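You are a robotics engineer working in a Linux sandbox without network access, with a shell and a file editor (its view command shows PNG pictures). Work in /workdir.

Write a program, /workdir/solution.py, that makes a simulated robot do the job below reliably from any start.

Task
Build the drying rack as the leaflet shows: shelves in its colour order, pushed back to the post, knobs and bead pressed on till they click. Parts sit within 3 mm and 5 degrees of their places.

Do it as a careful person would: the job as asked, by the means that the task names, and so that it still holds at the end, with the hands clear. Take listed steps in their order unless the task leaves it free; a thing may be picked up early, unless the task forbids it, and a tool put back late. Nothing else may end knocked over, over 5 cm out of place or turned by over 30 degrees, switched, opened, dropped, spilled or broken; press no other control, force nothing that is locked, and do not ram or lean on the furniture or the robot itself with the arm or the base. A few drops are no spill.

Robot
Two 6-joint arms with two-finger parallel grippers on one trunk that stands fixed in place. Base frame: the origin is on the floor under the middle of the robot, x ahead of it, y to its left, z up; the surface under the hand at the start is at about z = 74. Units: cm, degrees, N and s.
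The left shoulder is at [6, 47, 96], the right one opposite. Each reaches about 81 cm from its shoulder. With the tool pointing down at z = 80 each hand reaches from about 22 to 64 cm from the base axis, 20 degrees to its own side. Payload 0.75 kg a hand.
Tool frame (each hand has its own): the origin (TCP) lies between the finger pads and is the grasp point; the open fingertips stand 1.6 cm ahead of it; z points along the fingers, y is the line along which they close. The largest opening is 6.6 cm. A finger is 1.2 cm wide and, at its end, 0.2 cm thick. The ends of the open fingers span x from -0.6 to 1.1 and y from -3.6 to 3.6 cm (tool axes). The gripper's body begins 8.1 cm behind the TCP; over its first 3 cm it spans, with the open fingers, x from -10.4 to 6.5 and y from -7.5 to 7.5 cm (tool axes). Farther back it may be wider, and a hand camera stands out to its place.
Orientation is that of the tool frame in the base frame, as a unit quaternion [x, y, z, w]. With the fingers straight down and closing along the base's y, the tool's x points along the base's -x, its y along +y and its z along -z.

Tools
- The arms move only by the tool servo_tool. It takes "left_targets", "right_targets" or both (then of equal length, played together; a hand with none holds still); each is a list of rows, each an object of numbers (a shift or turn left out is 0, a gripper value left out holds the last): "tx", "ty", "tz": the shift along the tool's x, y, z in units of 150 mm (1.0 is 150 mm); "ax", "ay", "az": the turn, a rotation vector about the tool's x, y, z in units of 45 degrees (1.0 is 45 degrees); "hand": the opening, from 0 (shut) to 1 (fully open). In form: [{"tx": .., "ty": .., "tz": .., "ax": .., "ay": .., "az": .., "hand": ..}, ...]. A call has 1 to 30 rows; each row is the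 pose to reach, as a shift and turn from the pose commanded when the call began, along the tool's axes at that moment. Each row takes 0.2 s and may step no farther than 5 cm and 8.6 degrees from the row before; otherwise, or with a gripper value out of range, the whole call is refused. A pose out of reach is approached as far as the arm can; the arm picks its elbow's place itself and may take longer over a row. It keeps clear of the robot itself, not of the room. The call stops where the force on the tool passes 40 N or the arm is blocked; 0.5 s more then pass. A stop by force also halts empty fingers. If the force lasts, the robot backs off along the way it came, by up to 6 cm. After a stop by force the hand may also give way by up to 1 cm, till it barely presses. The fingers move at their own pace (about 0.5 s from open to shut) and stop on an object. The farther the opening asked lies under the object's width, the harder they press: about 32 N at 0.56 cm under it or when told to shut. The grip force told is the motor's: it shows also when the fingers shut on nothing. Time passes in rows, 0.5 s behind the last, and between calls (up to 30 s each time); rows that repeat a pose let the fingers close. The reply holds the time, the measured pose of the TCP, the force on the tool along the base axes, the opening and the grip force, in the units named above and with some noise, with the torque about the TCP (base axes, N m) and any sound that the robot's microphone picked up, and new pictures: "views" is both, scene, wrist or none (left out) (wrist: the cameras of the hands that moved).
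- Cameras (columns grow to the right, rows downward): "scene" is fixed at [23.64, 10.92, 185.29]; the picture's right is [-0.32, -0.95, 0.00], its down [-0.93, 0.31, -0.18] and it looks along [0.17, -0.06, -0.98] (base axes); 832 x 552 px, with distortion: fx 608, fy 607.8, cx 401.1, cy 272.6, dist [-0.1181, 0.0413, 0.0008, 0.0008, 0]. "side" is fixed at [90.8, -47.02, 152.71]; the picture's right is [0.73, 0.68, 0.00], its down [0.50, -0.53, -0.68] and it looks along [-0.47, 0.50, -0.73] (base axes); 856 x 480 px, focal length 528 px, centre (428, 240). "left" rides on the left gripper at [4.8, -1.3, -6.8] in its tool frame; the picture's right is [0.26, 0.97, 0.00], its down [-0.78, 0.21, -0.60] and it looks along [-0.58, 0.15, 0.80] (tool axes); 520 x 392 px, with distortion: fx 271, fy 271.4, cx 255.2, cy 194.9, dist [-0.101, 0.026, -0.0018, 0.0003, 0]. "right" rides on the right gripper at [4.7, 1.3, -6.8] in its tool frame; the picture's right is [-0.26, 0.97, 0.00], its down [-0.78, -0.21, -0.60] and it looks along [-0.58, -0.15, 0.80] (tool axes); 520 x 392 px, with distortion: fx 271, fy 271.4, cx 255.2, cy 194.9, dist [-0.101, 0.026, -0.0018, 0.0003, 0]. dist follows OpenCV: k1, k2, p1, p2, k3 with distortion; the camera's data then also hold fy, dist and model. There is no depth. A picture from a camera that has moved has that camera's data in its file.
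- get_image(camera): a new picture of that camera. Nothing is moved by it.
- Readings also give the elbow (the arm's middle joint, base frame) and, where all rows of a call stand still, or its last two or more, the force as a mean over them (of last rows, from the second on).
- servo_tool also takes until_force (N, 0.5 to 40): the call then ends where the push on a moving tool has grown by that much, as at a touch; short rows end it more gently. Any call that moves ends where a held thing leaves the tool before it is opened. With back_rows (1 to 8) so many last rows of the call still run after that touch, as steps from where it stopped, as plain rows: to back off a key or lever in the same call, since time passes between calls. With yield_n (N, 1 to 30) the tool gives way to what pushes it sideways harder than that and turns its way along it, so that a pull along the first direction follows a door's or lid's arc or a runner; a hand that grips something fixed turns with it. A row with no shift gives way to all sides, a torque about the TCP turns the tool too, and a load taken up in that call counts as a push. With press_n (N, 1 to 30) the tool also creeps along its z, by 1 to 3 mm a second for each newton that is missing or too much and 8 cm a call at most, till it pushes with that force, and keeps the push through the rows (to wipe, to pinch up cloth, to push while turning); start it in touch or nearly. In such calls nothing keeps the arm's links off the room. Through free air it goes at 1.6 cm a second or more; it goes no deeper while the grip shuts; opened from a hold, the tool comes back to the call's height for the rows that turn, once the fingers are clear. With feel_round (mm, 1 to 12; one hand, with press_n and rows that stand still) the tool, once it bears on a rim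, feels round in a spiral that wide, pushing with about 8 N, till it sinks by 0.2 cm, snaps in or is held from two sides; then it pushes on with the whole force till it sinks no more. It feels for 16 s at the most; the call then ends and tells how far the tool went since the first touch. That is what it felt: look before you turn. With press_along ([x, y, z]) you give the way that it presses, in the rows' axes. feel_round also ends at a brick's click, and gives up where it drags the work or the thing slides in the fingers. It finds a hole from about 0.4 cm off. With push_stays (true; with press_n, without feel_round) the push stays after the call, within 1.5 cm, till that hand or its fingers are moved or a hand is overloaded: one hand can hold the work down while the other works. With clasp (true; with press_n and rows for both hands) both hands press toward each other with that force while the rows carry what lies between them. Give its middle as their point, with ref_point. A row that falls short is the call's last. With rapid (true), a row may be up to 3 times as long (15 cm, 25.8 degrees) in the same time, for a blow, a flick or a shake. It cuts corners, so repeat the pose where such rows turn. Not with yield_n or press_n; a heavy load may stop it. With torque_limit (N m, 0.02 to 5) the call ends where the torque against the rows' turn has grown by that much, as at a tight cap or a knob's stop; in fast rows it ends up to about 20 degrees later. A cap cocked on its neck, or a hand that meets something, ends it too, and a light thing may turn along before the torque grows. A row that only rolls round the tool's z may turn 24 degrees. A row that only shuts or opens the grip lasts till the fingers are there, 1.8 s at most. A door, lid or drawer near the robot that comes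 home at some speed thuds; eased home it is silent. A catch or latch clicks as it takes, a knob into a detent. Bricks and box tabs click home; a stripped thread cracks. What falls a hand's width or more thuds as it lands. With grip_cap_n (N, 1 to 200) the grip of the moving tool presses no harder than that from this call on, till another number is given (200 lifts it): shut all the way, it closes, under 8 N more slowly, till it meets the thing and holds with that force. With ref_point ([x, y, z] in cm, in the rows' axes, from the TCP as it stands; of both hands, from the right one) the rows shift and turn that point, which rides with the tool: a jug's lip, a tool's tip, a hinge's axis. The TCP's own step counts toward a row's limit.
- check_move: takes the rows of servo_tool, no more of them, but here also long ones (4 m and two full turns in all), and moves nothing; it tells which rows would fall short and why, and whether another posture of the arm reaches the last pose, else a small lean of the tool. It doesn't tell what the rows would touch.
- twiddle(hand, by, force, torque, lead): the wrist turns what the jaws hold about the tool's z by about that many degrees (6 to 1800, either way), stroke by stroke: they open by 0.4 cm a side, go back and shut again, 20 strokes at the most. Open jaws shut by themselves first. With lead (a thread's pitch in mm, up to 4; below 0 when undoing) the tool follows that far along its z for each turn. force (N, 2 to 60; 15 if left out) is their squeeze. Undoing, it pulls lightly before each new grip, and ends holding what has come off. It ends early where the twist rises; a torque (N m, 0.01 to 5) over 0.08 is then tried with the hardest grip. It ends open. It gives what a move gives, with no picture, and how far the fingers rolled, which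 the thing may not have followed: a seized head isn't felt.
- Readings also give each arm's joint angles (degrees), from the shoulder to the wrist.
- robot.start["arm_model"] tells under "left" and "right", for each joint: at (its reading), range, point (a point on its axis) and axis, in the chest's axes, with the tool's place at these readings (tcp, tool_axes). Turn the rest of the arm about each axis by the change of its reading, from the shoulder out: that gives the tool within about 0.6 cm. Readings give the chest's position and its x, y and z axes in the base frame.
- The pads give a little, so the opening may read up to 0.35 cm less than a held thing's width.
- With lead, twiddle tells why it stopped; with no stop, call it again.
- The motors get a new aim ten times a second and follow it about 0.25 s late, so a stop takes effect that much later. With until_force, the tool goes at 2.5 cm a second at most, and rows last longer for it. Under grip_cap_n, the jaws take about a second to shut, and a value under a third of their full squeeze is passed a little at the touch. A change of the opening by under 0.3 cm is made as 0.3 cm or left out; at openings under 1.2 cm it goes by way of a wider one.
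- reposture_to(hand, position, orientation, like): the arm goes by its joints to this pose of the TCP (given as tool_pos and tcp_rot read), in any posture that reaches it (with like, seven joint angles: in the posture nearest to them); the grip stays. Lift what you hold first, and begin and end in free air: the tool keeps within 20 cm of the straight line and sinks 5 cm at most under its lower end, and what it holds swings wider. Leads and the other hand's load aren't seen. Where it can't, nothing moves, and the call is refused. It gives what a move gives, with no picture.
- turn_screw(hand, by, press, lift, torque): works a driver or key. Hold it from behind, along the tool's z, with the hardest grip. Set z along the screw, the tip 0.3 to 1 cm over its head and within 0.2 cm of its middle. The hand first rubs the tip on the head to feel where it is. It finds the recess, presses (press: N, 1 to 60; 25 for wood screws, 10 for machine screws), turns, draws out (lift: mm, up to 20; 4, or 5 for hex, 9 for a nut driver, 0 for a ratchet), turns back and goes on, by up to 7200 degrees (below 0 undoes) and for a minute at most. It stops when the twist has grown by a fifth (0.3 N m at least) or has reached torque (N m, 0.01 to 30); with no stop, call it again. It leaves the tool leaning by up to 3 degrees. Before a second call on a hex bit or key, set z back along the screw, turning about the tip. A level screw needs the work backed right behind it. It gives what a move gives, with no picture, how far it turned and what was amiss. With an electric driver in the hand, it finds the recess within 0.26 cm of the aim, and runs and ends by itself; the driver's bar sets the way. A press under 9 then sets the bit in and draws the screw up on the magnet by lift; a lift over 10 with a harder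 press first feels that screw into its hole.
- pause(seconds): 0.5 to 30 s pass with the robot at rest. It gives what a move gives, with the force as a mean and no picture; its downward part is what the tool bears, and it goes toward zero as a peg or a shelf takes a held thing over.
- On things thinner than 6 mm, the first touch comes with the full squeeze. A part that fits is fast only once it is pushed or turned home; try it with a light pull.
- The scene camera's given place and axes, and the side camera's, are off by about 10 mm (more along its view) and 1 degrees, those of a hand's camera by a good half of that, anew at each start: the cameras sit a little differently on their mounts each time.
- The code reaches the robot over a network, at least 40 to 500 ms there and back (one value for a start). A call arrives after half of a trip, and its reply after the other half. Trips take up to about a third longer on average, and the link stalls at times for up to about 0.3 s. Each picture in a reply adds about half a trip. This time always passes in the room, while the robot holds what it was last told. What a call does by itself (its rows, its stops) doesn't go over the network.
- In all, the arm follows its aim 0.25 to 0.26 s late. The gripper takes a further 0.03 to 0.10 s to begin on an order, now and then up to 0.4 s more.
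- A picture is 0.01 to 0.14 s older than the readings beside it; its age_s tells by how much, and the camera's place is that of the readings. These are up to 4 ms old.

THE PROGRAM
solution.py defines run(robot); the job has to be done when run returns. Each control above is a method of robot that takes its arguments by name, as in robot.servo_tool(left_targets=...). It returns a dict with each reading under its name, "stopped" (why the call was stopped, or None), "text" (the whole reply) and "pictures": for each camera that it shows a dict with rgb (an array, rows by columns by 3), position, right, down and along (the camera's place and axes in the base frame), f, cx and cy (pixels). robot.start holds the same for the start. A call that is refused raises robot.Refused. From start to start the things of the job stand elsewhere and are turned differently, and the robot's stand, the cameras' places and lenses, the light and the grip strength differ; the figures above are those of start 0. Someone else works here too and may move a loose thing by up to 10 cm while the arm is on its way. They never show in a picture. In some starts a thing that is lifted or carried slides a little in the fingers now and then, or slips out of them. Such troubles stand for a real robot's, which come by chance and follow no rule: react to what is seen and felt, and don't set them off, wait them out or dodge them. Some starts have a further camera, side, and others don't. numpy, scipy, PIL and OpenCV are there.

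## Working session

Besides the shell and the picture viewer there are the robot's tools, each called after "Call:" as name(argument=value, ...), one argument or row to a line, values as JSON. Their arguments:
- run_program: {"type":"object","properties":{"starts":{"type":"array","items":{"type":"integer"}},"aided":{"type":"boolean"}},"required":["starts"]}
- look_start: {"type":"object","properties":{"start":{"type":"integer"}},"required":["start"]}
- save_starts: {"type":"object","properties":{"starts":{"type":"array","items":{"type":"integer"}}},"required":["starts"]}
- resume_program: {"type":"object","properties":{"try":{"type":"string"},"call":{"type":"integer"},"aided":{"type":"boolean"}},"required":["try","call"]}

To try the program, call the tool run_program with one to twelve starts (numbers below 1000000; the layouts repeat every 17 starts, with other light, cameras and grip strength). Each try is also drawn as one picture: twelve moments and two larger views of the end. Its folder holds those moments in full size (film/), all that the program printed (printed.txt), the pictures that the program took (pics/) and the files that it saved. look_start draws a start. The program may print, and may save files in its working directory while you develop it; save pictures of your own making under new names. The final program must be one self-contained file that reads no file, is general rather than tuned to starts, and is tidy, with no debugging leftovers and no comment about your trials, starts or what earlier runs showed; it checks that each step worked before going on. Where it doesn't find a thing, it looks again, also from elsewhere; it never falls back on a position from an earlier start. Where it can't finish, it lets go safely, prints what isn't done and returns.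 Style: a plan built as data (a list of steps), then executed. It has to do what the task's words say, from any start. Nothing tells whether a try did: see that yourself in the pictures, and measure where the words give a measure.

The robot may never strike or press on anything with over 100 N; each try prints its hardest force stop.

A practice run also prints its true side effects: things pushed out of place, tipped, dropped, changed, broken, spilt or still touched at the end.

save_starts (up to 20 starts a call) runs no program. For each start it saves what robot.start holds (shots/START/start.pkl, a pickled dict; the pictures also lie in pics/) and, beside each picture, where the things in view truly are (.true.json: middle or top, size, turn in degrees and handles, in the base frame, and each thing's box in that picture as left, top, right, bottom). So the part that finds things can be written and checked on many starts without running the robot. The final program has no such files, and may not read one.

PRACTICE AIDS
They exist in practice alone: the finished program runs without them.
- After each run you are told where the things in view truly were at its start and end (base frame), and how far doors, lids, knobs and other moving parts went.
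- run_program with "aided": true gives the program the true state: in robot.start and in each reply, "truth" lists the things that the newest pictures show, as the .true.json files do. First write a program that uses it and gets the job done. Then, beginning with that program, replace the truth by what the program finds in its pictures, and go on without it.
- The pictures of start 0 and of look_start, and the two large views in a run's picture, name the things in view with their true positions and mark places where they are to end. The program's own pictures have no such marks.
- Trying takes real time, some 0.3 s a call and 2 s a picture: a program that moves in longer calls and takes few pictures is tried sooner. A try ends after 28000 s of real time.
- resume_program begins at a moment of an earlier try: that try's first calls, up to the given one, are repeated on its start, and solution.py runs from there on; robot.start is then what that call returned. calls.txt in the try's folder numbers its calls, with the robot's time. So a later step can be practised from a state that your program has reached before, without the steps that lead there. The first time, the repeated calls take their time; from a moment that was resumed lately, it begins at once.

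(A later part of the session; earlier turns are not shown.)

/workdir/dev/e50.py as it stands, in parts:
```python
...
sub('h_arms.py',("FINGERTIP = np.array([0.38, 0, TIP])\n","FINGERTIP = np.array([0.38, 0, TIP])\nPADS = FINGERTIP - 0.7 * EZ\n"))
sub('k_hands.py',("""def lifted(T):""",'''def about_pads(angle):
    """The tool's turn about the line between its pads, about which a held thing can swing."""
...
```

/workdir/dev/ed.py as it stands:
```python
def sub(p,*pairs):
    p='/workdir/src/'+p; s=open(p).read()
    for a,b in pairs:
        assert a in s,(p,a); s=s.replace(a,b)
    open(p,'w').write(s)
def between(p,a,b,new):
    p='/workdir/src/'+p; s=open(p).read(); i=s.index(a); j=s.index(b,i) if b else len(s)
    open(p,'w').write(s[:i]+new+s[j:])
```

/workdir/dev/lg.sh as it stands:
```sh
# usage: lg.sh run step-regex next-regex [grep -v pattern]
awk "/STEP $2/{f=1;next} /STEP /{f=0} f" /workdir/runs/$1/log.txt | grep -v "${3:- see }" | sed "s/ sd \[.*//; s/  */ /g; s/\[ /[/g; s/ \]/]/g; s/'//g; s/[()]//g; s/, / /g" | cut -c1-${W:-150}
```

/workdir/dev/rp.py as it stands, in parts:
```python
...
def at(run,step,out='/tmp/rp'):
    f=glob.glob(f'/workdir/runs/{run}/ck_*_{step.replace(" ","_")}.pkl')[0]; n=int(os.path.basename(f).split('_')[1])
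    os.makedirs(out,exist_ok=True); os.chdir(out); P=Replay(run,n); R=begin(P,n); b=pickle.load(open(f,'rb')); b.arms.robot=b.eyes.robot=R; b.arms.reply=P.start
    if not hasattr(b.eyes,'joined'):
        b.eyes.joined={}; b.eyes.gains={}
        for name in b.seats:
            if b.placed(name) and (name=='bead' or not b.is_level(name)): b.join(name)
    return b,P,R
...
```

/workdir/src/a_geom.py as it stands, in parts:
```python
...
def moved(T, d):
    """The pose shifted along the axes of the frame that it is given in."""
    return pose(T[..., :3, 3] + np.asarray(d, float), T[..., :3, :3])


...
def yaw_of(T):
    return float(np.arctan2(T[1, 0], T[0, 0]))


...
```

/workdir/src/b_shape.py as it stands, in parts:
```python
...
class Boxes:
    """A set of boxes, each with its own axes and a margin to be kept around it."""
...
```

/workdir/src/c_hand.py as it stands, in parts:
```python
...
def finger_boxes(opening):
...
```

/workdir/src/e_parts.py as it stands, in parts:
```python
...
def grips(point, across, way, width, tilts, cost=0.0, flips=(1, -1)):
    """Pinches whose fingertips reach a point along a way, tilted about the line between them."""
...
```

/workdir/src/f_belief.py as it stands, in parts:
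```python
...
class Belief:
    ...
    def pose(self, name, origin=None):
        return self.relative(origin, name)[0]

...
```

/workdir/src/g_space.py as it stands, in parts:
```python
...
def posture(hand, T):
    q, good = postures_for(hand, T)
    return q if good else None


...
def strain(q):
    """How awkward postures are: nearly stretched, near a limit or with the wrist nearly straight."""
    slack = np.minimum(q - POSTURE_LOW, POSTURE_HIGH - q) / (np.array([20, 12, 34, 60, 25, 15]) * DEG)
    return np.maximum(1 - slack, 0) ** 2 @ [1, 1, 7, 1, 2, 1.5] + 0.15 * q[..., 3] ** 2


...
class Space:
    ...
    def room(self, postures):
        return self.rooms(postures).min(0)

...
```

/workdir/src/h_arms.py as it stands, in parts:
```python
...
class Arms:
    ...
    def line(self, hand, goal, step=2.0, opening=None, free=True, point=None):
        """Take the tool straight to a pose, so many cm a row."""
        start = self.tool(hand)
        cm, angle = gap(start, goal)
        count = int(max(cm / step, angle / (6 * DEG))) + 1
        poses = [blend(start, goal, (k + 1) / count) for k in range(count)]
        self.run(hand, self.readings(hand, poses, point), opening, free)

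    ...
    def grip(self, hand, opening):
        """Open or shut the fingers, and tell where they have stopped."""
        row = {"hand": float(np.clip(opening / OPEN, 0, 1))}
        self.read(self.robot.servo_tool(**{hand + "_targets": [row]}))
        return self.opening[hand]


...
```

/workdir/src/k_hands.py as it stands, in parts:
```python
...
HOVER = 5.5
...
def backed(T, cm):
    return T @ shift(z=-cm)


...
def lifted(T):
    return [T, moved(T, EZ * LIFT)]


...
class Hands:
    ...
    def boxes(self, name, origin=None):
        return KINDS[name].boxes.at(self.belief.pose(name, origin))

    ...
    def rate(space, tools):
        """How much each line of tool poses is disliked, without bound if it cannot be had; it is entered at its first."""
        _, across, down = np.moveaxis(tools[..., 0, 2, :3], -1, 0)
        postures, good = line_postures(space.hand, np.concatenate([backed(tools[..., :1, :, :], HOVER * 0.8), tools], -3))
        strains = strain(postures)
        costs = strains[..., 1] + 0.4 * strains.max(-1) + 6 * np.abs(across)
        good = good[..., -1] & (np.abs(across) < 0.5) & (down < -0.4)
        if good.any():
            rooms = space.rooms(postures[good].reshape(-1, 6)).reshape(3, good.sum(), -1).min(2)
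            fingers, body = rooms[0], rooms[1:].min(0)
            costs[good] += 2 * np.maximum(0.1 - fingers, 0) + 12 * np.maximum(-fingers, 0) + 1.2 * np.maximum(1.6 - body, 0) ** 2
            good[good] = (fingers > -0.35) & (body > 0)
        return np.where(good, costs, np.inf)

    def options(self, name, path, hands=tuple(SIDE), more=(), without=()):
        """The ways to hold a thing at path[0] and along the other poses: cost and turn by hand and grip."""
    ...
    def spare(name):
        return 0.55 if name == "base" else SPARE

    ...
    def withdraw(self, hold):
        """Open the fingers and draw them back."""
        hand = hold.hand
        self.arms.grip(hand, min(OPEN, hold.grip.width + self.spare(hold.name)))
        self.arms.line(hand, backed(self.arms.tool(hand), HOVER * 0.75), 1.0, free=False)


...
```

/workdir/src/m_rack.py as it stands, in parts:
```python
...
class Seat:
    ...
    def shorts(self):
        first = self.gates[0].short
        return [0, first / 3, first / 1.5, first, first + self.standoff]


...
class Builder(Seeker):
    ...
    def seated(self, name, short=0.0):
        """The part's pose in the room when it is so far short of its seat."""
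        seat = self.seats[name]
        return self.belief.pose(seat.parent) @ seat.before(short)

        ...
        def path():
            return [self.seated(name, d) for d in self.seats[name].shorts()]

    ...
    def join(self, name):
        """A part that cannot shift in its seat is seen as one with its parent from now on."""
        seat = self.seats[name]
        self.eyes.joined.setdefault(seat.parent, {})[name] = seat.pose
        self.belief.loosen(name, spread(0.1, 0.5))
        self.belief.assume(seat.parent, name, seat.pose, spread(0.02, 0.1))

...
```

View /workdir/v/m.jpg

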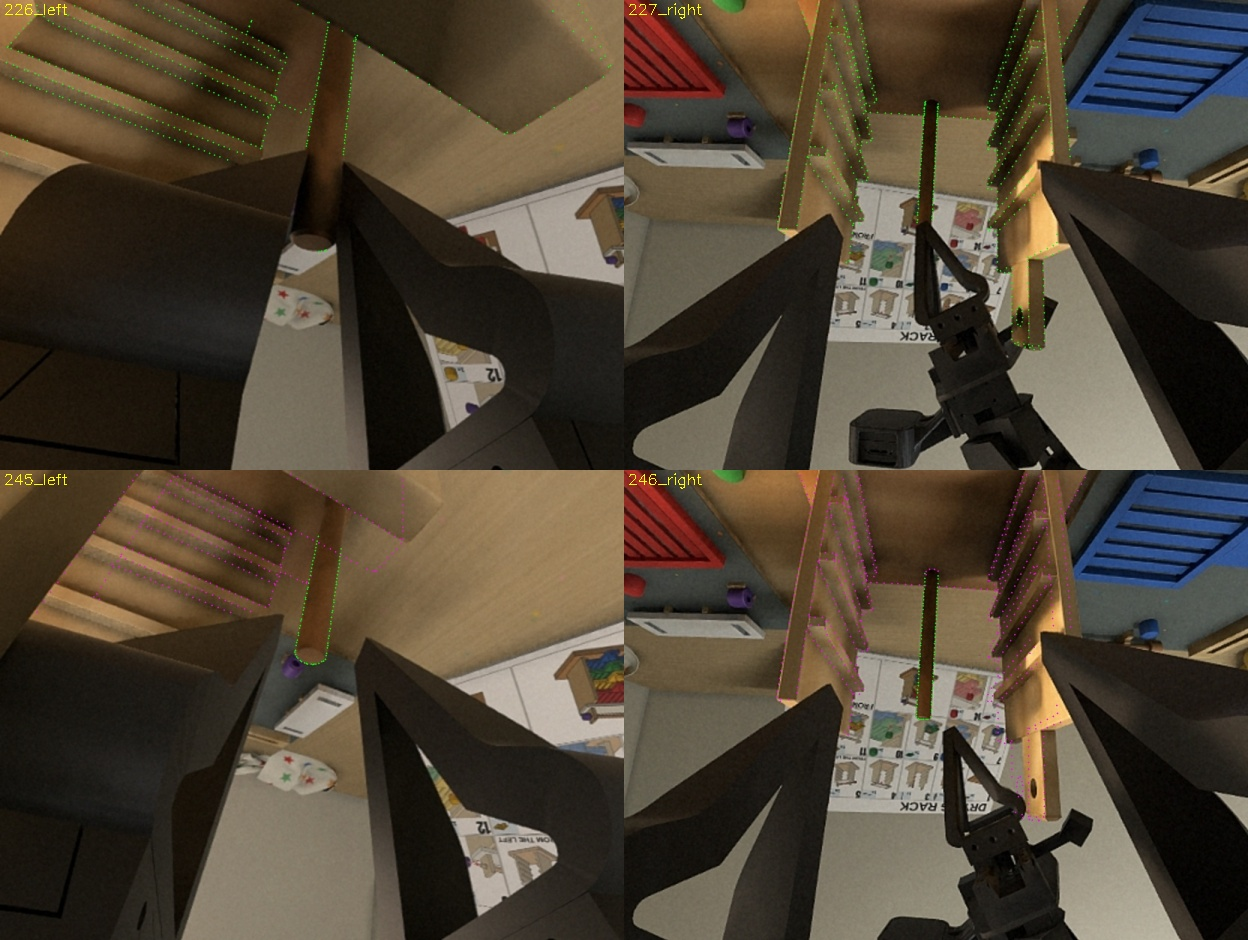

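```bash
cd /workdir/dev; cat ../src/g_space.py; cat > t100.py <<'EOF'
from rp import *
K=KINDS['post']; tilts=(0,8,16,20,24,32,40,48,56)
names=[(d,t,f) for d in(2.4,1.2) for t in tilts for f in (1,-1)]
for run in sys.argv[1:]:
    b,P,R=at(run,'post'); path=[b.seated('post',d) for d in b.seats['post'].shorts()]
    o=b.options('post',path); t=b.options('post',lifted(b.belief.pose('post')))
    print(run,'base',b.belief.pose('base')[:2,3],yaw_of(b.belief.pose('base'))/DEG,'sites',b.sites)
    pan=Boxes.join([b.boxes(p) for p in PANELS])
    for key in sorted([k for k in o if k in t],key=lambda k:o[k][0]+t[k][0])[:5]:
        h,k=key; T=path[0]@o[key][1]@K.grips[k].tool; q=posture(h,T)
        print(' ',h,names[k],'put %.1f take %.1f'%(o[key][0],t[key][0]),'body',[round(HAND_BODY.at(backed(T,d)).room(pan).min(),1) for d in(0,2,4.4)],'k',HAND_BODY.at(T).room(pan).argmin(),'fing',[round(finger_boxes(2.5).at(backed(T,d)).room(pan).min(),1) for d in(0,2,4.4)],'q',np.round(q/DEG),'strain %.1f'%strain(q))
EOF
python t100.py 048_start125 048_start128 048_start135 048_start131 | sed 's/np.float64//g'
```

```text
# ------------------------------------------------------- room for the arms

PLATFORM = 83.6
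FURNITURE = Boxes.join([Boxes.of((18, 110, -90, 90, 60, TABLE)),
                        Boxes.of((-40, 18, -75, 75, 60, PLATFORM), margin=1.3),
                        Boxes.of((-22, -8, -6, 6, 83, 190), margin=1.0)])
POSTURE_LOW = np.array([-120, -70, 22, -168, 10, -171]) * DEG
POSTURE_HIGH = np.array([120, 67, 168, 168, 120, 171]) * DEG
SAFE_GAP = 2.0


def postures_for(hand, poses):
    """Joint angles for tool poses, and whether they keep well within the joints' ranges."""
    q, reached = solve(hand, np.asarray(poses))
    return q, reached & ((q > POSTURE_LOW) & (q < POSTURE_HIGH)).all(-1)


def posture(hand, T):
    q, good = postures_for(hand, T)
    return q if good else None


def line_postures(hand, poses):
    """The postures for lines of tool poses, and whether each can be had, following on those before it."""
    q, good = postures_for(hand, poses)
    good[..., 1:] &= np.abs(np.diff(q, axis=-2)).max(-1) < 2.0
    return q, np.logical_and.accumulate(good, -1)


def strain(q):
    """How awkward postures are: nearly stretched, near a limit or with the wrist nearly straight."""
    slack = np.minimum(q - POSTURE_LOW, POSTURE_HIGH - q) / (np.array([20, 12, 34, 60, 25, 15]) * DEG)
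    return np.maximum(1 - slack, 0) ** 2 @ [1, 1, 7, 1, 2, 1.5] + 0.15 * q[..., 3] ** 2


def arm_boxes(hand, q, opening):
    T = forward(hand, q)
    return Boxes.join([finger_boxes(opening).at(T), HAND_BODY.at(T), link_boxes(hand, [q])])


class Space:
    """What one arm has to keep clear of.

    The fingers may touch the things in touch; load is what rides with the tool, as boxes in its frame.
    """

    def __init__(self, hand, opening, obstacles, touch=(), load=None):
        self.hand, self.fingers, self.load = hand, finger_boxes(opening), load
        self.obstacles = Boxes.join(obstacles)
        self.all = Boxes.join([self.obstacles, *touch])

    def rooms(self, postures):
        """For each posture, how much room is left to the fingers, the hand's body, the links and the load."""
        poses = forward(self.hand, np.array(postures))
        sets = [(self.fingers.at(poses), self.obstacles), (HAND_BODY.at(poses), self.all),
                (link_boxes(self.hand, postures), self.all)]
        if self.load is not None:
            sets.append((self.load.at(poses), self.all))
        return np.array([boxes.room(others).reshape(len(poses), -1).min(1) for boxes, others in sets])

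    def room(self, postures):
        return self.rooms(postures).min(0)

    def route(self, start, goal):
        """Postures from start to goal, such that the straight joint moves between them are clear."""
        rng = np.random.default_rng(0)
        nodes = [start, goal] + [q for end in (start, goal) for q in self.ways_out(end)]
        ends = self.room([start, goal]) - 0.15
        if ends[1] < -0.6:
            return None
        for least, gain, more in ((SAFE_GAP, 0.12, 0), (SAFE_GAP, 0.12, 25), (1.4, 0.05, 25), (0.8, 0, 40)):
            for _ in range(more):
                q = start + (goal - start) * rng.uniform() + rng.normal(size=6) * [0.4, 0.3, 0.3, 0.3, 0.3, 0.5]
                nodes.append(np.clip(q - [0, 0.3, 0, 0, 0, 0], POSTURE_LOW, POSTURE_HIGH))
            free = nodes[:2] + [q for q, room in zip(nodes[2:], self.room(nodes[2:])) if room >= least]

            def clear(i, j):
                size = joint_way(free[i], free[j])
                t = np.linspace(0, 1, int(size / 2.0) + 3)
                need = np.full(len(t), least)
                for node, way in ((i, t), (j, 1 - t)):
                    if node < 2:
                        need = np.minimum(need, ends[node] + gain * size * way)
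                return (self.room(free[i] + t[:, None] * (free[j] - free[i])) >= need).all()

            path = shortest_path(joint_way(np.array(free)[:, None], np.array(free)) + 8, clear)
            if path:
                return [free[i] for i in path]
        return None

    def ways_out(self, q):
        """Postures above, behind and nearer to the shoulder than the given one."""
        T = forward(self.hand, q)
        inward, back = unit((shoulder(self.hand) - T[:3, 3]) * [1, 1, 0]), -T[:3, 2]
        steps = [EZ * 4, EZ * 10, EZ * 18 + inward * 5, back * 3, back * 7, back * 4 + EZ * 3, inward * 8 + EZ * 3,
                 inward * 3 + EZ * 4, inward * 16 + EZ * 12]
        found, good = postures_for(self.hand, moved(T, steps))
        raised = [np.clip(q + np.array([0, -a, a * b, 0, a * (1 - b), 0]) * DEG, POSTURE_LOW, POSTURE_HIGH)
                  for a, b in ((6, 0), (18, 0), (40, 0.4))]
        return list(found[good]) + raised


def joint_way(a, b):
    """About how far the hand goes between two postures."""
    return np.linalg.norm((a - b) * [50, 50, 42, 22, 24, 15], axis=-1)


def shortest_path(lengths, clear=lambda i, j: True):
    """The shortest chain of nodes from the first to the second whose links are clear, tested as needed."""
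    lengths, tested = np.array(lengths, float), set()
    while True:
        far, before = dijkstra(lengths, indices=0, return_predecessors=True)
        if not np.isfinite(far[1]):
            return None
        path = [1]
        while path[0]:
            path.insert(0, before[path[0]])
        for i, j in zip(path, path[1:]):
            if (i, j) not in tested:
                tested.add((i, j))
                if not clear(i, j):
                    lengths[i, j] = lengths[j, i] = np.inf
                    break
        else:
            return path
048_start125 base [39.53 -4.4 ] -91.25962564653543 sites (array([39.5 , -4.5 , -1.57]), array([46.5 , -4.5 , -1.57]))
  left (2.4, 24, -1) put 4.3 take 0.1 body [(0.2), (0.2), (1.0)] k 1 fing [(1.5), (0.9), (0.1)] q [-49.  52.  44. -12.  63.  30.] strain 0.8
  right (1.2, 56, -1) put 1.8 take 3.0 body [(2.9), (3.0), (3.0)] k 0 fing [(0.2), (1.1), (2.0)] q [  30.   55.   50.   56.   87. -106.] strain 0.4
  right (2.4, 56, -1) put 1.6 take 3.3 body [(2.3), (3.0), (3.0)] k 0 fing [(0.0), (0.7), (1.6)] q [  30.   56.   50.   56.   86. -107.] strain 0.4
  left (1.2, 24, -1) put 4.8 take 0.4 body [(1.0), (1.1), (2.4)] k 0 fing [(1.2), (0.4), (0.2)] q [-48.  53.  39. -15.  69.  38.] strain 1.8
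  right (1.2, 48, -1) put 1.6 take 4.0 body [(2.1), (3.0), (3.0)] k 0 fing [(0.3), (1.1), (2.0)] q [  32.   53.   49.   48.   85. -102.] strain 0.4
048_start128 base [41.29 -0.25] -87.33736270780265 sites (array([41.  ,  0.  , -1.57]), array([45.  ,  0.  , -1.57]))
  left (2.4, 20, -1) put 1.4 take 0.1 body [(1.1), (1.1), (1.4)] k 1 fing [(1.6), (0.9), (0.4)] q [-45.  49.  48. -12.  67.  38.] strain 0.4
  left (1.2, 24, -1) put 1.2 take 0.4 body [(1.0), (1.1), (2.4)] k 0 fing [(1.2), (0.4), (0.2)] q [-44.  46.  53. -15.  62.  40.] strain 0.1
  left (1.2, 20, -1) put 2.0 take 0.4 body [(1.1), (1.1), (2.6)] k 1 fing [(1.6), (0.9), (0.8)] q [-45.  49.  46. -12.  69.  37.] strain 0.6
  left (2.4, 24, -1) put 2.6 take 0.1 body [(0.2), (0.2), (1.0)] k 1 fing [(1.5), (0.9), (0.1)] q [-45.  45.  57. -13.  57.  32.] strain 0.0
  left (2.4, 16, 1) put 3.1 take 0.1 body [(0.7), (0.7), (2.4)] k 0 fing [(1.3), (0.7), (0.4)] q [ -46.   51.   44.   -9.   72. -144.] strain 0.9
048_start135 base [41.32 -1.47] -90.91384904093393 sites (array([41.  , -1.5 , -1.57]), array([45.  , -1.5 , -1.57]))
  left (1.2, 24, -1) put 2.5 take 0.4 body [(1.0), (1.1), (2.4)] k 0 fing [(1.2), (0.4), (0.2)] q [-45.  50.  45. -16.  66.  42.] strain 0.7
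  left (2.4, 24, -1) put 3.2 take 0.2 body [(0.2), (0.2), (1.0)] k 1 fing [(1.5), (0.9), (0.1)] q [-46.  48.  51. -13.  61.  34.] strain 0.2
  left (2.4, 20, -1) put 4.2 take 0.1 body [(1.1), (1.1), (1.4)] k 1 fing [(1.6), (0.9), (0.4)] q [-46.  54.  39. -13.  72.  40.] strain 1.8
  left (1.2, 20, 1) put 5.1 take 0.4 body [(0.4), (1.0), (3.0)] k 0 fing [(0.8), (0.2), (0.1)] q [ -46.   52.   41.  -13.   71. -140.] strain 1.3
  left (1.2, 20, -1) put 5.6 take 0.4 body [(1.1), (1.1), (2.6)] k 1 fing [(1.6), (0.9), (0.8)] q [-46.  54.  37. -12.  74.  39.] strain 2.3
048_start131 base [39.95  0.05] -90.56850854771035 sites (array([39.5 ,  0.  , -1.57]), array([46.5 ,  0.  , -1.57]))
  left (2.4, 20, -1) put 0.8 take 0.1 body [(1.1), (1.1), (1.4)] k 1 fing [(1.6), (0.9), (0.4)] q [-46.  47.  52. -13.  66.  41.] strain 0.1
  left (1.2, 24, -1) put 1.0 take 0.4 body [(1.0), (1.1), (2.4)] k 0 fing [(1.2), (0.4), (0.2)] q [-45.  44.  57. -17.  61.  44.] strain 0.0
  left (1.2, 20, -1) put 1.3 take 0.4 body [(1.1), (1.1), (2.6)] k 1 fing [(1.6), (0.9), (0.8)] q [-46.  47.  50. -13.  67.  40.] strain 0.2
  left (2.4, 16, 1) put 2.1 take 0.1 body [(0.7), (0.7), (2.4)] k 0 fing [(1.3), (0.7), (0.4)] q [ -46.   49.   48.  -10.   70. -141.] strain 0.4
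  left (2.4, 16, -1) put 2.2 take 0.1 body [(1.1), (1.1), (1.7)] k 1 fing [(2.0), (1.4), (1.1)] q [-47.  51.  44. -10.  72.  38.] strain 0.8
```

```bash
cd /workdir/dev; python t95.py | sed 's/  */ /g; s/\[ /[/'
```

```text
40 67 l c 3.6 g 7 reach 64 q [-46 49 42 -12 69 31] room 0.3 0.3 k1 f1.4 lf3.0 pe 3 w 3 
40 74 l c 4.3 g 7 reach 65 q [-50 52 38 -10 69 28] room -0.0 -0.0 k1 f1.6 lf3.0 pe 3 w 3 TURNED
40 74 l c 4.5 g 7 reach 65 q [-49 51 40 -11 68 29] room 0.3 0.3 k1 f1.1 lf3.0 pe 4 w 4 
40 75 l c 1.8 g 5 reach 61 q [-45 50 40 -12 78 47] room 1.9 1.4 k0 f1.6 lf3.0 pe 2 w 2 
40 80 l c 2.9 g 7 reach 62 q [-46 44 52 -13 64 35] room 0.1 0.1 k1 f1.3 lf3.0 pe 2 w 2 
41 76 l c 0.3 g 5 reach 59 q [-42 42 56 -13 70 48] room 1.6 1.0 k0 f1.6 lf3.0 pe 1 w 2 
41 77 l c 1.6 g 5 reach 61 q [-47 49 42 -9 75 34] room 1.9 1.4 k0 f1.5 lf3.0 pe 3 w 4 
41 79 l c 0.6 g 5 reach 59 q [-42 47 46 -12 78 54] room 2.1 1.7 k0 f1.7 lf3.0 pe 1 w 1 
41 81 l c 2.6 g 23 reach 62 q [-45 44 51 -15 66 41] room 1.0 0.3 k0 f1.4 lf3.0 pe 2 w 2 
41 82 r c 2.1 g 12 reach 59 q [26 49 54 49 79 81] room 3.0 2.7 k0 f1.2 lf3.0 pe 3 w 3 
41 83 l c 3.2 g 7 reach 63 q [-47 48 47 -12 65 32] room 0.2 0.2 k1 f1.3 lf3.0 pe 7 w 10 
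41 85 l c 0.4 g 5 reach 60 q [-44 45 49 -9 74 38] room 2.0 1.5 k0 f1.5 lf3.0 pe 3 w 5 
41 86 l c 0.4 g 5 reach 59 q [-42 44 52 -13 73 51] room 1.7 1.2 k0 f1.4 lf3.0 pe 1 w 1 
44 100 l c 3.0 g 7 reach 63 q [-47 48 46 -12 66 31] room 0.2 0.1 k1 f1.7 lf3.0 pe 1 w 0 
44 102 l c 0.4 g 5 reach 60 q [-44 44 50 -10 72 39] room 1.8 1.3 k0 f1.4 lf3.0 pe 2 w 2 
44 87 l c 0.3 g 5 reach 59 q [-41 44 53 -13 73 50] room 1.8 1.2 k0 f1.5 lf3.0 pe 1 w 1 
44 88 l c 0.2 g 5 reach 58 q [-36 42 53 -11 75 50] room 2.0 1.5 k0 f1.5 lf3.0 pe 2 w 3 
44 90 r c 2.7 g 29 reach 55 q [25 47 54 47 90 -106] room 3.0 3.0 k0 f1.6 lf3.0 pe 1 w 0 
44 94 l c 3.2 g 7 reach 63 q [-45 48 46 -13 67 36] room 0.4 0.4 k1 f1.1 lf3.0 pe 1 w 0 
44 96 l c 0.5 g 5 reach 59 q [-42 45 51 -13 74 51] room 1.9 1.5 k0 f1.7 lf3.0 pe 1 w 1 
44 98 l c 2.9 g 7 reach 62 q [-46 45 52 -13 63 35] room 0.3 0.3 k1 f1.1 lf3.0 pe 2 w 1 
45 103 l c 0.3 g 5 reach 59 q [-42 43 53 -12 72 47] room 2.0 1.5 k0 f1.6 lf3.0 pe 1 w 1 
45 106 l c 0.3 g 5 reach 59 q [-41 43 53 -12 73 48] room 2.0 1.6 k0 f1.7 lf3.0 pe 1 w 0 
45 107 r c 3.1 g 13 reach 55 q [25 47 55 46 89 -106] room 2.8 2.7 k0 f1.1 lf3.0 pe 4 w 5 
45 108 l c 4.9 g 7 reach 65 q [-49 53 37 -11 69 29] room 0.4 0.4 k1 f1.3 lf3.0 pe 1 w 0 
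45 109 l c 1.3 g 5 reach 60 q [-46 48 42 -11 78 46] room 1.8 1.3 k0 f1.4 lf3.0 pe 8 w 12 TURNED
45 109 l c 3.2 g 21 reach 60 q [-46 49 40 -11 79 45] room 2.0 1.9 k1 f1.9 lf3.0 pe 1 w 0 
45 110 l c 0.3 g 5 reach 59 q [-42 44 52 -11 73 48] room 2.1 1.7 k0 f1.7 lf3.0 pe 1 w 1 
45 112 l c 1.5 g 5 reach 61 q [-46 50 40 -10 80 45] room 1.9 1.6 k0 f1.5 lf3.0 pe 1 w 0 
45 114 l c 2.9 g 7 reach 63 q [-45 45 52 -14 63 35] room 0.1 0.1 k1 f1.1 lf3.0 pe 1 w 1 
45 116 r c 3.0 g 14 reach 60 q [24 55 47 56 84 78] room 3.0 2.7 k0 f1.1 lf3.0 pe 1 w 1 
45 117 l c 3.5 g 7 reach 64 q [-46 49 45 -12 66 32] room 0.2 0.2 k1 f1.3 lf3.0 pe 1 w 2 
48 119 l c 0.4 g 5 reach 60 q [-44 44 53 -10 70 39] room 1.7 1.2 k0 f1.4 lf3.0 pe 5 w 8 
48 120 l c 0.3 g 5 reach 59 q [-42 44 52 -12 74 49] room 2.0 1.5 k0 f1.6 lf3.0 pe 1 w 0 
48 121 l c 0.2 g 5 reach 59 q [-42 42 56 -10 70 41] room 1.8 1.3 k0 f1.5 lf3.0 pe 1 w 1 
48 122 l c 0.2 g 5 reach 58 q [-36 41 58 -13 71 51] room 1.6 1.1 k0 f1.5 lf3.0 pe 1 w 0 
48 125 l c 4.5 g 7 reach 65 q [-49 53 34 -12 72 28] room 0.4 0.4 k1 f1.3 lf3.0 pe 2 w 2 TURNED
48 125 l c 4.7 g 7 reach 65 q [-50 53 36 -10 71 28] room 0.2 0.2 k1 f1.4 lf3.0 pe 1 w 0 
48 128 l c 2.8 g 7 reach 62 q [-45 43 56 -12 60 31] room 0.2 0.2 k1 f1.0 lf3.0 pe 5 w 7 TURNED
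48 128 l c 4.0 g 23 reach 62 q [-44 48 44 -17 72 46] room 1.2 0.5 k0 f1.5 lf3.0 pe 1 w 1 
48 129 l c 1.2 g 5 reach 60 q [-46 50 40 -11 80 46] room 1.9 1.4 k0 f1.5 lf3.0 pe 4 w 7 
48 130 l c 0.7 g 5 reach 59 q [-41 46 48 -13 77 55] room 1.8 1.3 k0 f1.5 lf3.0 pe 1 w 1 
48 131 l c 2.8 g 7 reach 61 q [-46 42 58 -14 60 34] room 0.3 0.3 k1 f1.3 lf3.0 pe 1 w 0 
48 132 l c 2.8 g 7 reach 62 q [-46 44 54 -14 62 35] room 0.3 0.3 k1 f1.1 lf3.0 pe 2 w 2 
48 135 l c 3.3 g 7 reach 64 q [-46 48 47 -14 65 34] room 0.2 0.2 k1 f1.2 lf3.0 pe 1 w 1 
49 128 l c 1.5 g 7 reach 62 q [-45 48 46 -12 69 37] room 1.0 1.0 k1 f1.5 lf3.0 pe 2 w 2 
```

```bash
cd /workdir/dev; cat > e51.py <<'EOF'
from ed import *
sub('k_hands.py',
("""            costs[good] += 2 * np.maximum(0.1 - fingers, 0) + 12 * np.maximum(-fingers, 0) + 1.2 * np.maximum(1.6 - body, 0) ** 2
""","""            costs[good] += 2 * np.maximum(0.1 - fingers, 0) + 12 * np.maximum(-fingers, 0)
            costs[good] += 1.2 * np.maximum(1.6 - body, 0) ** 2 + 4 * np.maximum(0.6 - body, 0)
"""),
('''        """Open the fingers and draw them back."""
        hand = hold.hand
        self.arms.grip(hand, min(OPEN, hold.grip.width + self.spare(hold.name)))
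        self.arms.line(hand, backed(self.arms.tool(hand), HOVER * 0.75), 1.0, free=False)
''','''        """Open the fingers and draw them back; from the post straight up, past the panels' ears."""
        self.arms.grip(hold.hand, min(OPEN, hold.grip.width + self.spare(hold.name)))
        tool = self.arms.tool(hold.hand)
        away = EZ if hold.name == "post" else -tool[:3, 2]
        self.arms.line(hold.hand, moved(tool, away * HOVER * 0.75), 1.0, free=False)
'''))
EOF
python e51.py; python t100.py 048_start125 045_start108 045_start117 | sed 's/np.float64//g'; cat fk.sh; cat t13.py
```

```text
048_start125 base [39.53 -4.4 ] -91.25962564653543 sites (array([39.5 , -4.5 , -1.57]), array([46.5 , -4.5 , -1.57]))
  right (1.2, 56, -1) put 1.8 take 3.0 body [(2.9), (3.0), (3.0)] k 0 fing [(0.2), (1.1), (2.0)] q [  30.   55.   50.   56.   87. -106.] strain 0.4
  left (1.2, 24, -1) put 4.8 take 0.4 body [(1.0), (1.1), (2.4)] k 0 fing [(1.2), (0.4), (0.2)] q [-48.  53.  39. -15.  69.  38.] strain 1.8
  left (2.4, 24, -1) put 6.0 take 0.1 body [(0.2), (0.2), (1.0)] k 1 fing [(1.5), (0.9), (0.1)] q [-49.  52.  44. -12.  63.  30.] strain 0.8
  right (2.4, 56, -1) put 1.6 take 4.7 body [(2.3), (3.0), (3.0)] k 0 fing [(0.0), (0.7), (1.6)] q [  30.   56.   50.   56.   86. -107.] strain 0.4
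  right (1.2, 48, -1) put 1.6 take 5.0 body [(2.1), (3.0), (3.0)] k 0 fing [(0.3), (1.1), (2.0)] q [  32.   53.   49.   48.   85. -102.] strain 0.4
045_start108 base [39.62 -4.66] -91.14936746472937 sites (array([39.5 , -4.5 , -1.57]), array([46.5 , -4.5 , -1.57]))
  right (1.2, 56, -1) put 1.8 take 3.0 body [(2.9), (3.0), (3.0)] k 0 fing [(0.2), (1.1), (2.0)] q [  29.   55.   50.   55.   87. -106.] strain 0.4
  left (1.2, 24, -1) put 5.6 take 0.4 body [(1.0), (1.1), (2.4)] k 0 fing [(1.2), (0.4), (0.2)] q [-49.  54.  37. -14.  69.  38.] strain 2.2
  right (2.4, 56, -1) put 1.6 take 5.0 body [(2.3), (3.0), (3.0)] k 0 fing [(0.0), (0.7), (1.6)] q [  29.   56.   50.   55.   87. -107.] strain 0.3
  left (2.4, 24, -1) put 6.5 take 0.2 body [(0.2), (0.2), (1.0)] k 1 fing [(1.5), (0.9), (0.1)] q [-50.  52.  43. -12.  63.  30.] strain 1.0
  right (2.4, 40, 1) put 1.1 take 5.9 body [(2.0), (3.0), (3.0)] k 0 fing [(0.0), (0.6), (1.6)] q [33. 52. 50. 40. 83. 80.] strain 0.3
045_start117 base [41.39 -1.8 ] -90.44438618206522 sites (array([41.  , -1.5 , -1.57]), array([45.  , -1.5 , -1.57]))
  left (1.2, 24, -1) put 2.8 take 0.4 body [(1.0), (1.1), (2.4)] k 0 fing [(1.2), (0.4), (0.2)] q [-45.  50.  44. -16.  66.  41.] strain 0.8
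  left (2.4, 20, -1) put 4.8 take 0.1 body [(1.1), (1.1), (1.4)] k 1 fing [(1.6), (0.9), (0.4)] q [-46.  55.  37. -12.  72.  39.] strain 2.1
  left (2.4, 24, -1) put 5.0 take 0.2 body [(0.2), (0.2), (1.0)] k 1 fing [(1.5), (0.9), (0.1)] q [-46.  49.  50. -13.  61.  33.] strain 0.3
  left (1.2, 20, 1) put 6.6 take 0.4 body [(0.3), (1.0), (3.0)] k 0 fing [(0.8), (0.2), (0.0)] q [ -46.   52.   40.  -12.   72. -141.] strain 1.5
  left (1.2, 20, -1) put 8.2 take 0.4 body [(0.2), (0.2), (2.4)] k 1 fing [(2.0), (1.4), (1.3)] q [-47.  53.  39. -10.  71.  30.] strain 1.7
cd /workdir/dev; S=${1:-t13}; sed 's#/tmp/fk#/tmp/fk2#g' $S.py > /workdir/dev/_b.py; python $S.py 0 1 2 3 4 5 6 7 8 > /tmp/a.txt 2>&1 & python _b.py 9 10 11 12 13 14 15 16 > /tmp/b.txt 2>&1; wait; cat /tmp/a.txt /tmp/b.txt | sed "s/'//g; s/ shelf//g; s/ panel//g; s/left/L/g; s/right/R/g"
from fake import *
import re
os.makedirs('/tmp/fk',exist_ok=True); os.chdir('/tmp/fk')
for layout in map(int,sys.argv[1:]):
    t0=time.time(); b=make(layout)
    if 'red knob' not in b.belief.local: b.belief.put('red knob',flat(30,-55,74.9,0),spread(.1,1))
    for i,c in enumerate(COLOURS): b.seats[c+' shelf']=shelf_seat(i); b.seats[c+' knob']=knob_seat(c)
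    def press(name,points,most,course=None):
        if name in b.holds: b.along(b.holds[name],[0.2,0])
        if most==30 or name not in ('bead','red knob','blue knob'): b.arms.clicks+=1
    b.press=press
    steps(b,PLAN[2:]); L=open('log.txt').read().split('\n')
    N=[l[l.index('note')+5:] for l in L if 'note' in l]
    B=b.belief.pose('base')
    print(layout,'%.0fs'%(time.time()-t0),'site %.0f %.0f %.0f'%(*B[:2,3],yaw_of(B)/DEG+90),[n[5:] for n in N if n.startswith('site cost')],[re.sub(r' grip \d+| stops 2|choice |cost ','',n) for n in N if n.startswith('choice') and (float(n.split('cost ')[1].split()[0])>2 or 'stops 2' not in n)],[l[12:] for l in L if 'TROUBLE' in l or 'Error' in l][:2],[l for l in L if 'FAKE' in l][:1],flush=True)
```

Call:
resume_program(
  try="048_start125",
  call=175,
)

```text
start 125: the program ran to its end; ended at 474 s after 101 calls; force stops 0; side effects: none; picture: runs/051_start125/film.png
truly, at the start (base frame, cm): rack base middle [49.5, -9.5, 75.0], turned 179.0 degrees; side panel middle [54.0, 33.1, 85.4], turned -90.0 degrees; side panel middle [54.0, -49.1, 85.4], turned 90.0 degrees; stop post middle [50.5, 9.5, 82.1], turned -90.0 degrees; yoke middle [56.8, -35.0, 76.0], turned -90.0 degrees; handle rod middle [57.1, 17.9, 76.1], turned 0.0 degrees; slatted shelf middle [34.4, 12.6, 75.5], turned -171.0 degrees; slatted shelf middle [39.9, -53.1, 75.5], turned 176.0 degrees; slatted shelf middle [37.0, 34.0, 75.5], turned -166.0 degrees; slatted shelf middle [37.2, -29.7, 75.5], turned -90.0 degrees; end bead middle [50.2, -25.5, 75.7], turned -180.0 degrees; shelf knob middle [53.1, 21.9, 75.5], turned -84.0 degrees; shelf knob middle [34.6, -17.9, 74.9], turned 59.0 degrees; shelf knob middle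 [61.6, 18.5, 75.2], turned -117.0 degrees; shelf knob middle [48.4, -37.0, 75.5], turned 33.0 degrees; rack board middle [44.0, 21.0, 75.1], turned -90.0 degrees
truly, at the end (base frame, cm): rack base middle [39.0, -4.4, 75.0], turned -91.0 degrees; side panel middle [38.3, 1.4, 85.1], turned -91.0 degrees; side panel middle [38.0, -10.0, 85.1], turned 89.0 degrees; stop post middle [44.6, -4.6, 81.7], turned -41.0 degrees; yoke middle [56.8, -35.0, 76.0], turned -90.0 degrees; handle rod middle [57.1, 17.9, 76.1], turned 0.0 degrees; slatted shelf middle [39.3, 16.0, 75.5], turned 179.0 degrees; slatted shelf middle [39.9, -53.1, 75.5], turned 176.0 degrees; slatted shelf middle [37.0, 34.0, 75.5], turned -166.0 degrees; slatted shelf middle [37.2, -29.7, 75.5], turned -90.0 degrees; end bead middle [50.2, -25.5, 75.7], turned -180.0 degrees; shelf knob middle [53.1, 21.9, 75.5], turned -84.0 degrees; shelf knob middle [34.6, -17.9, 74.9], turned 59.0 degrees; shelf knob middle [61.6, 18.5, 75.2], turned -117.0 degrees; shelf knob middle [48.4, -37.0, 75.5], turned 33.0 degrees; rack board middle [44.0, 21.0, 75.1], turned -90.0 degrees
```

Call:
resume_program(
  try="045_start109",
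  call=138,
)

```text
start 109: the program ran to its end; ended at 416 s after 117 calls; force stops 0; side effects: none; picture: runs/052_start109/film.png
truly, at the start (base frame, cm): rack base middle [54.6, -2.6, 75.0], turned -92.0 degrees; side panel middle [54.6, 39.6, 85.4], turned -88.0 degrees; side panel middle [54.0, -44.1, 85.4], turned 90.0 degrees; stop post middle [52.0, 15.9, 82.1], turned -88.0 degrees; yoke middle [56.8, -30.0, 76.0], turned -90.0 degrees; handle rod middle [58.2, 24.5, 76.1], turned 2.0 degrees; slatted shelf middle [35.2, 14.3, 75.5], turned -3.0 degrees; slatted shelf middle [38.8, -42.9, 75.5], turned -157.0 degrees; slatted shelf middle [38.6, 34.7, 75.5], turned 148.0 degrees; slatted shelf middle [37.2, -24.7, 75.5], turned -90.0 degrees; end bead middle [50.2, -20.5, 75.7], turned -180.0 degrees; shelf knob middle [52.6, 27.7, 75.5], turned -98.0 degrees; shelf knob middle [50.3, -15.9, 75.2], turned -6.0 degrees; shelf knob middle [58.6, 36.2, 75.5], turned -66.0 degrees; shelf knob middle [50.0, -36.0, 75.5], turned 90.0 degrees; rack board middle [44.0, -32.0, 75.1], turned -90.0 degrees
truly, at the end (base frame, cm): rack base middle [40.3, 0.9, 75.0], turned -90.0 degrees; side panel middle [39.5, 6.6, 85.1], turned -90.0 degrees; side panel middle [39.6, -4.8, 85.1], turned 90.0 degrees; stop post middle [46.0, 0.9, 81.7], turned -143.0 degrees; yoke middle [56.8, -30.0, 76.0], turned -90.0 degrees; handle rod middle [58.2, 24.5, 76.1], turned 2.0 degrees; slatted shelf middle [34.8, 49.5, 74.9], turned 90.0 degrees; slatted shelf middle [38.8, -42.9, 75.5], turned -157.0 degrees; slatted shelf middle [38.6, 34.7, 75.5], turned 148.0 degrees; slatted shelf middle [37.2, -24.7, 75.5], turned -90.0 degrees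; end bead middle [50.2, -20.5, 75.7], turned -180.0 degrees; shelf knob middle [52.6, 27.7, 75.5], turned -98.0 degrees; shelf knob middle [44.5, -13.9, 74.9], turned -30.0 degrees; shelf knob middle [58.6, 36.2, 75.5], turned -66.0 degrees; shelf knob middle [50.0, -36.0, 75.5], turned 90.0 degrees; rack board middle [45.1, 27.1, 75.1], turned -88.0 degrees
```

```bash
cd /workdir; W=100 bash dev/lg.sh 051_start125 "post" | sed 's/lean.*//'; echo; W=100 bash dev/lg.sh 052_start109 "post" | sed 's/lean.*//'
```

```text
 175 314.5 note choice post right cost 4.8 grip 35 stops 2
 181 326.0 miss take [-0.1 -0.17 0.02]
 183 328.4 note grip post 1.05 for 1.19 force 32.8
 191 339.1 nose 4.95 [0.17 0.43 0.] [0.53 -0.63 -0.18] [0.4 -0.1 2.2] 
 191 339.1 note peck post 1.8 [0. 0.] mouth [-0.02 -0.01 -0.]
 194 342.7 nose 2.99 [-0.28 0.06 0.] [0.12 0.5 -0.27] [2.7 1.6 1.8] 
 197 346.9 nose 2.87 [-0.1 0.16 0.] [0.28 0.24 -0.18] [3.6 1.6 3.3] 
 198 350.7 nose 1.78 [-0.33 -0.04 -0.] [-0.06 0.49 0.06] [4.1 0.5 7.7] 
 200 350.7 nose 1.79 [-0.29 -0. -0.] [0.15 0.05 -0.2] [4.1 0.5 7.7] 
 201 358.1 note wiggled
 203 358.1 nose 1.76 [-0.27 -0.07 -0.] [0.51 0.51 -0.1] [-4.2 -2.4 9.7] 
 203 358.1 note swung 4.2
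 206 362.5 nose 1.75 [-0.28 -0.08 -0.] [1.4 -0.04 -0.15] [-0.8 -1.9 1.6] 
 206 362.5 note swung back 2.0
 206 362.5 note peck post 1.8 [0. 0.] mouth [-0.02 0. -0.]
 209 367.2 nose 2.95 [-0.28 0.02 -0.] [0.18 0.58 0.15] [2.9 1.7 2.9] 
 212 371.4 nose 2.82 [-0.13 -0.09 0.] [-0.08 0.35 0.01] [2.7 1.5 1.8] 
 213 374.6 nose 1.75 [-0.23 -0.05 -0.] [0.03 0.53 -0.13] [4.0 1.9 5.4] 
 215 374.6 nose 1.74 [-0.15 -0.02 -0.] [0.13 -0.08 -0.13] [4.0 1.9 5.4] 
 216 382.0 note wiggled
 218 382.0 nose 1.74 [-0.14 -0.06 0.] [0.12 -0.19 -0.38] [-0.6 -1.7 8.2] 
 218 382.0 note swung 4.3
 221 386.3 nose 1.73 [-0.11 -0.02 -0.] [0.69 -0.95 -0.25] [5.8 3.2 2.1] 
 221 386.3 note swung back 1.6
 221 386.3 note peck post 1.8 [0.06 0.08] mouth [-0.02 0.01 -0.]
 224 391.2 nose 2.94 [-0.35 0.04 -0.] [-0.09 0.67 -0.51] [3.5 1.7 2.9] 
 227 395.4 nose 2.85 [-0.27 -0.05 0.] [0.1 0.22 -0.12] [3.7 1.3 3.0] 
 228 399.1 nose 1.72 [-0.26 -0.03 -0.] [-0.07 0.31 0.12] [5.0 2.5 6.6] 
 230 399.1 nose 1.75 [-0.27 -0.03 -0.] [-0.18 0.1 -0.01] [5.0 2.5 6.6] 
 231 406.6 note wiggled
 233 406.6 nose 1.75 [-0.25 -0.08 0.] [-0.01 -0.03 -0.01] [3.1 1.1 8.6] 
 233 406.6 note swung 2.8
 233 406.6 note peck post 1.8 [-0.1 -0.03] mouth [-0.02 0.01 0.]
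 236 411.1 nose 2.72 [0.02 0.14 -0.] [0.18 0.17 -0.14] [2.9 1.5 2.7] 
 237 414.3 nose 1.72 [-0.14 0.08 -0.] [0.28 0.56 -0.1] [2.4 0.5 5.3] 
 239 414.3 nose 1.73 [-0.07 0.05 -0.] [0.08 0.16 -0.38] [2.4 0.5 5.3] 
 240 421.8 note wiggled
 242 421.8 nose 1.72 [-0.04 -0.03 0.] [-0.02 -0.15 -0.66] [2.4 0.7 9.4] 
 242 421.8 note swung 4.5
 245 426.1 nose 1.64 [-0.02 0.08 -0.] [0.44 -0.74 -0.98] [0.2 0.4 2.2] 
 245 426.1 note swung back 1.3
 245 426.1 note peck post 1.8 [0.09 -0.03] mouth [-0.03 0.02 0.]
 248 430.8 nose 2.96 [-0.25 0. -0.] [0.27 0.31 -0.59] [2.0 1.3 1.8] 
 249 434.6 nose 1.68 [-0.15 -0.04 0.] [0.06 0.22 0.04] [3.1 1.4 4.3] 
 251 434.6 nose 1.67 [-0.19 0.01 -0.] [0.11 0.17 -0.01] [3.1 1.4 4.3] 
 252 442.0 note wiggled
 254 442.0 nose 1.73 [-0.16 -0.05 0.] [0.26 0.02 -0.13] [-7.2 -6.1 7.8] 
 254 442.0 note swung 2.8
 254 442.0 note peck post 1.8 [-0.06 0.08] mouth [-0.03 0.02 0.]
 257 446.6 nose 2.75 [-0.19 0.13 -0.] [-0.01 0.52 -0.26] [0.8 1.0 2.3] 
 258 449.8 nose 1.70 [-0.19 0.09 -0.] [-0.14 0.22 -0.29] [-1.7 -1.5 4.1] 
 260 449.8 nose 1.75 [-0.27 0.08 -0.] [-0.25 0.42 -0.34] [-1.7 -1.5 4.1] 
 261 457.2 note wiggled
 263 457.2 nose 1.74 [-0.23 0.01 -0.] [0. -0. -0.18] [-2.1 -2.1 8.7] 
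 263 457.2 note swung 3.9
 263 457.2 note peck post 1.8 [-0. -0.1] mouth [-0.03 0.02 0.]
 266 461.8 nose 2.91 [0.02 0.02 -0.] [0.2 0.36 -0.1] [3.1 2.2 1.8] 
 267 465.5 nose 1.40 [0.08 -0.07 0.] [0.03 -0.15 0.02] [0.9 0.1 2.4] 
 269 465.5 nose 1.43 [-0.07 -0.07 0.] [-0.25 0.44 -0.2] [0.9 0.1 2.4] 
 270 468.7 nose 0.07 [0.12 -0.12 0.] [-0.25 0.06 0.03] [-1.1 -0.5 1.8] 
 272 468.7 nose 0.12 [-0.01 -0.13 0.] [-0.44 0.39 -0.16] [-1.1 -0.5 1.8] 
 276 473.3 seat post [-0.02 0.01 0.05 -0.76 0.73 -0.1]

 138 240.2 note choice post left cost 0.6 grip 7 stops 2
 143 250.3 miss take [-0.1 -0.02 -0.05]
 144 251.4 note grip post 1.07 for 1.19 force 32.8
 152 263.1 nose 4.63 [0.1 -0. -0.] [0.2 0.45 0.09] [7.3 -8.4 1.1] 
 152 263.1 note peck post 1.8 [0. 0.] mouth [0.02 -0. -0.]
 155 266.6 nose 2.89 [-0.12 0.23 -0.] [-0.01 0.43 0.19] [1.5 -1.3 2.6] 
 158 270.5 nose 2.06 [-0.23 0.03 0.] [-0.09 0.46 0.1] [4.0 -3.7 2.0] 
 159 273.8 nose 1.83 [0.32 0.11 -0.] [0.24 -0.72 0.09] [3.8 -2.5 5.2] 
 161 273.8 nose 1.76 [-0.15 0.06 -0.] [-0.15 1.42 0.25] [3.8 -2.5 5.2] 
 162 280.9 note wiggled
 164 280.9 nose 1.46 [-0.77 0.3 -0.] [1.14 4.08 -3.59] [-1.4 0.3 7.9] 
 165 284.2 nose 1.41 [0.83 0.46 -0.] [0.76 -1.56 0.17] [4.8 -5.4 11.0] 
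 167 284.2 nose 1.50 [-0.68 0.32 -0.] [0.01 5.11 -0.34] [4.8 -5.4 11.0] 
 168 287.5 nose 1.48 [0.75 0.49 -0.] [0.68 -1.52 0.59] [4.6 -4.6 11.7] 
 170 287.5 nose 1.80 [-0.68 -0.02 0.] [-1.76 4.64 1.03] [4.6 -4.6 11.7] 
 171 294.6 note wiggled
 173 294.6 nose 1.79 [-0.48 -0.39 0.] [-0.66 3.65 0.56] [-4.4 1.4 3.5] 
 173 294.6 note swung 23.6
 176 298.5 nose 1.53 [-2.48 -0.24 0.] [-0.08 11.77 -0.33] [-9.3 9.8 -0.3] 
 176 298.5 note swung back 7.7
 176 298.5 note peck post 1.8 [0. 0.] mouth [0.04 0.02 0.01]
 179 302.9 nose 2.12 [-1.46 0.03 0.] [-0.31 5.71 -0.57] [5.7 -5.7 0.7] 
 182 306.8 nose 3.49 [-0.05 -0.32 0.] [-1.7 0.35 0.] [3.4 -3.5 1.8] 
 185 310.5 nose 3.10 [0.12 -0.14 0.] [0.27 0.1 -0.05] [2.7 -3.2 0.9] 
 186 314.1 nose 2.04 [0.15 0.2 -0.] [0.32 -0.58 0.27] [0.8 -1.3 3.2] 
 188 314.1 nose 2.03 [0.08 0.21 -0.] [0.26 -0.27 0.18] [0.8 -1.3 3.2] 
 189 316.9 nose 1.91 [0.17 0.11 -0.] [0.19 -0.59 0.27] [4.1 -2.0 5.9] 
 191 316.9 nose 1.80 [-0.01 -0.02 0.] [-0.59 0.34 0.91] [4.1 -2.0 5.9] 
 192 324.0 note wiggled
 194 324.0 nose 1.85 [-0.56 -0.09 0.] [-0.34 2.3 -0.97] [6.0 -3.6 9.7] 
 194 324.0 note swung 17.1
 197 328.1 nose 1.76 [-0.54 0.43 -0.] [1.66 1.63 -1.53] [-8.7 9.1 0.7] 
 197 328.1 note swung back -0.8
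 197 328.1 note peck post 1.8 [0.06 0.08] mouth [0.05 0.04 0.01]
 200 332.4 nose 2.21 [-0.51 -0.41 0.] [-2.19 0.77 -0.48] [6.8 -7.3 0.9] 
 203 336.4 nose 2.52 [-0.27 -0.21 0.] [-1.23 0.49 -1.31] [4.9 -5.3 2.2] 
 206 340.3 nose 3.00 [-0.01 0.14 -0.] [0.24 -0.14 0.89] [-0.7 2.2 0.8] 
 207 343.8 nose 2.12 [0.19 0.18 -0.] [0.5 -0.73 -0.21] [1.2 -2.0 3.1] 
 209 343.8 nose 2.06 [0.11 0.19 -0.] [0.45 -0.28 -0.12] [1.2 -2.0 3.1] 
 210 346.6 nose 1.95 [0.19 0.1 -0.] [0.32 -0.51 -0.1] [3.4 -4.4 5.8] 
 212 346.6 nose 1.37 [0.1 0.22 -0.] [0.62 -0.09 -0.71] [3.4 -4.4 5.8] 
 213 349.6 nose 1.39 [0.56 0.37 -0.] [0.7 -1.17 0.06] [5.4 -7.1 11.9] 
 215 349.6 nose 1.23 [0.2 0.54 -0.] [1.57 0.43 -0.09] [5.4 -7.1 11.9] 
 216 352.9 nose 1.24 [0.61 0.41 -0.] [0.81 -1.41 0.14] [3.9 -4.3 9.6] 
 218 352.9 nose 2.20 [0.23 0.53 -0.] [1.56 0.21 0.03] [3.9 -4.3 9.6] 
 219 360.0 note wiggled
 221 360.0 nose 2.29 [-0.02 0.13 -0.] [0.81 -0.63 1.14] [-5.5 4.6 5.1] 
 221 360.0 note swung 2.2
 221 360.0 note peck post 1.8 [-0.1 -0.03] mouth [0.05 0.03 0.01]
 224 364.2 nose 2.91 [0.14 -0.12 0.] [-0.99 0.17 1.72] [-3.9 4.9 0.2] 
 225 368.1 nose 2.00 [0.35 0.26 -0.] [0.3 -0.51 -0.11] [3.9 -3.3 7.5] 
 227 368.1 nose 1.72 [0.19 0.35 -0.] [0.51 0.3 0.19] [3.9 -3.3 7.5] 
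 228 375.2 note wiggled
 230 375.2 nose 1.22 [0.08 0.27 -0.] [1.15 -1.88 -1.02] [-3.3 4.8 0.3] 
 231 378.1 nose 0.80 [0.26 0.33 -0.] [0.63 -0.8 0.15] [1.4 -1.5 2.6] 
 233 378.1 nose 0.84 [0.1 0.13 -0.] [-0.46 0.13 0.54] [1.4 -1.5 2.6] 
 234 381.4 nose 0.31 [0.21 0.22 -0.] [0.17 -0.28 -0.24] [3.3 -3.4 4.7] 
 236 381.4 nose 0.36 [0.13 0. -0.] [-1.21 0.19 1.96] [3.3 -3.4 4.7] 
 237 388.5 note wiggled
 239 388.5 nose 0.46 [-0.01 0.05 -0.] [-0.01 0.19 -4.4] [1.5 -2.3 8.6] 
 240 392.0 nose 0.47 [0.45 0.16 -0.] [0.23 -0.68 -0.05] [-0.1 0.5 6.5] 
 242 392.0 nose 0.52 [0.15 0.09 -0.] [-0.16 0.72 0.24] [-0.1 0.5 6.5] 
 243 399.1 note wiggled
 245 399.1 nose 0.54 [0. -0.07 0.] [-0.42 0.15 -2.44] [-7.7 7.0 2.5] 
 246 402.5 nose 0.51 [0.84 0.22 -0.] [0.14 -1.42 0.18] [4.3 -4.3 12.4] 
 248 402.5 nose 0.50 [0.14 0.11 -0.] [-0.37 1.82 0.29] [4.3 -4.3 12.4] 
 249 409.5 note wiggled
 251 409.5 nose 0.48 [0.1 -0.08 0.] [-0.32 0.52 0.33] [-5.3 3.6 3.9] 
 255 414.6 seat post [0.04 -0.01 0.24 -0.3 0.61 0.2]
```

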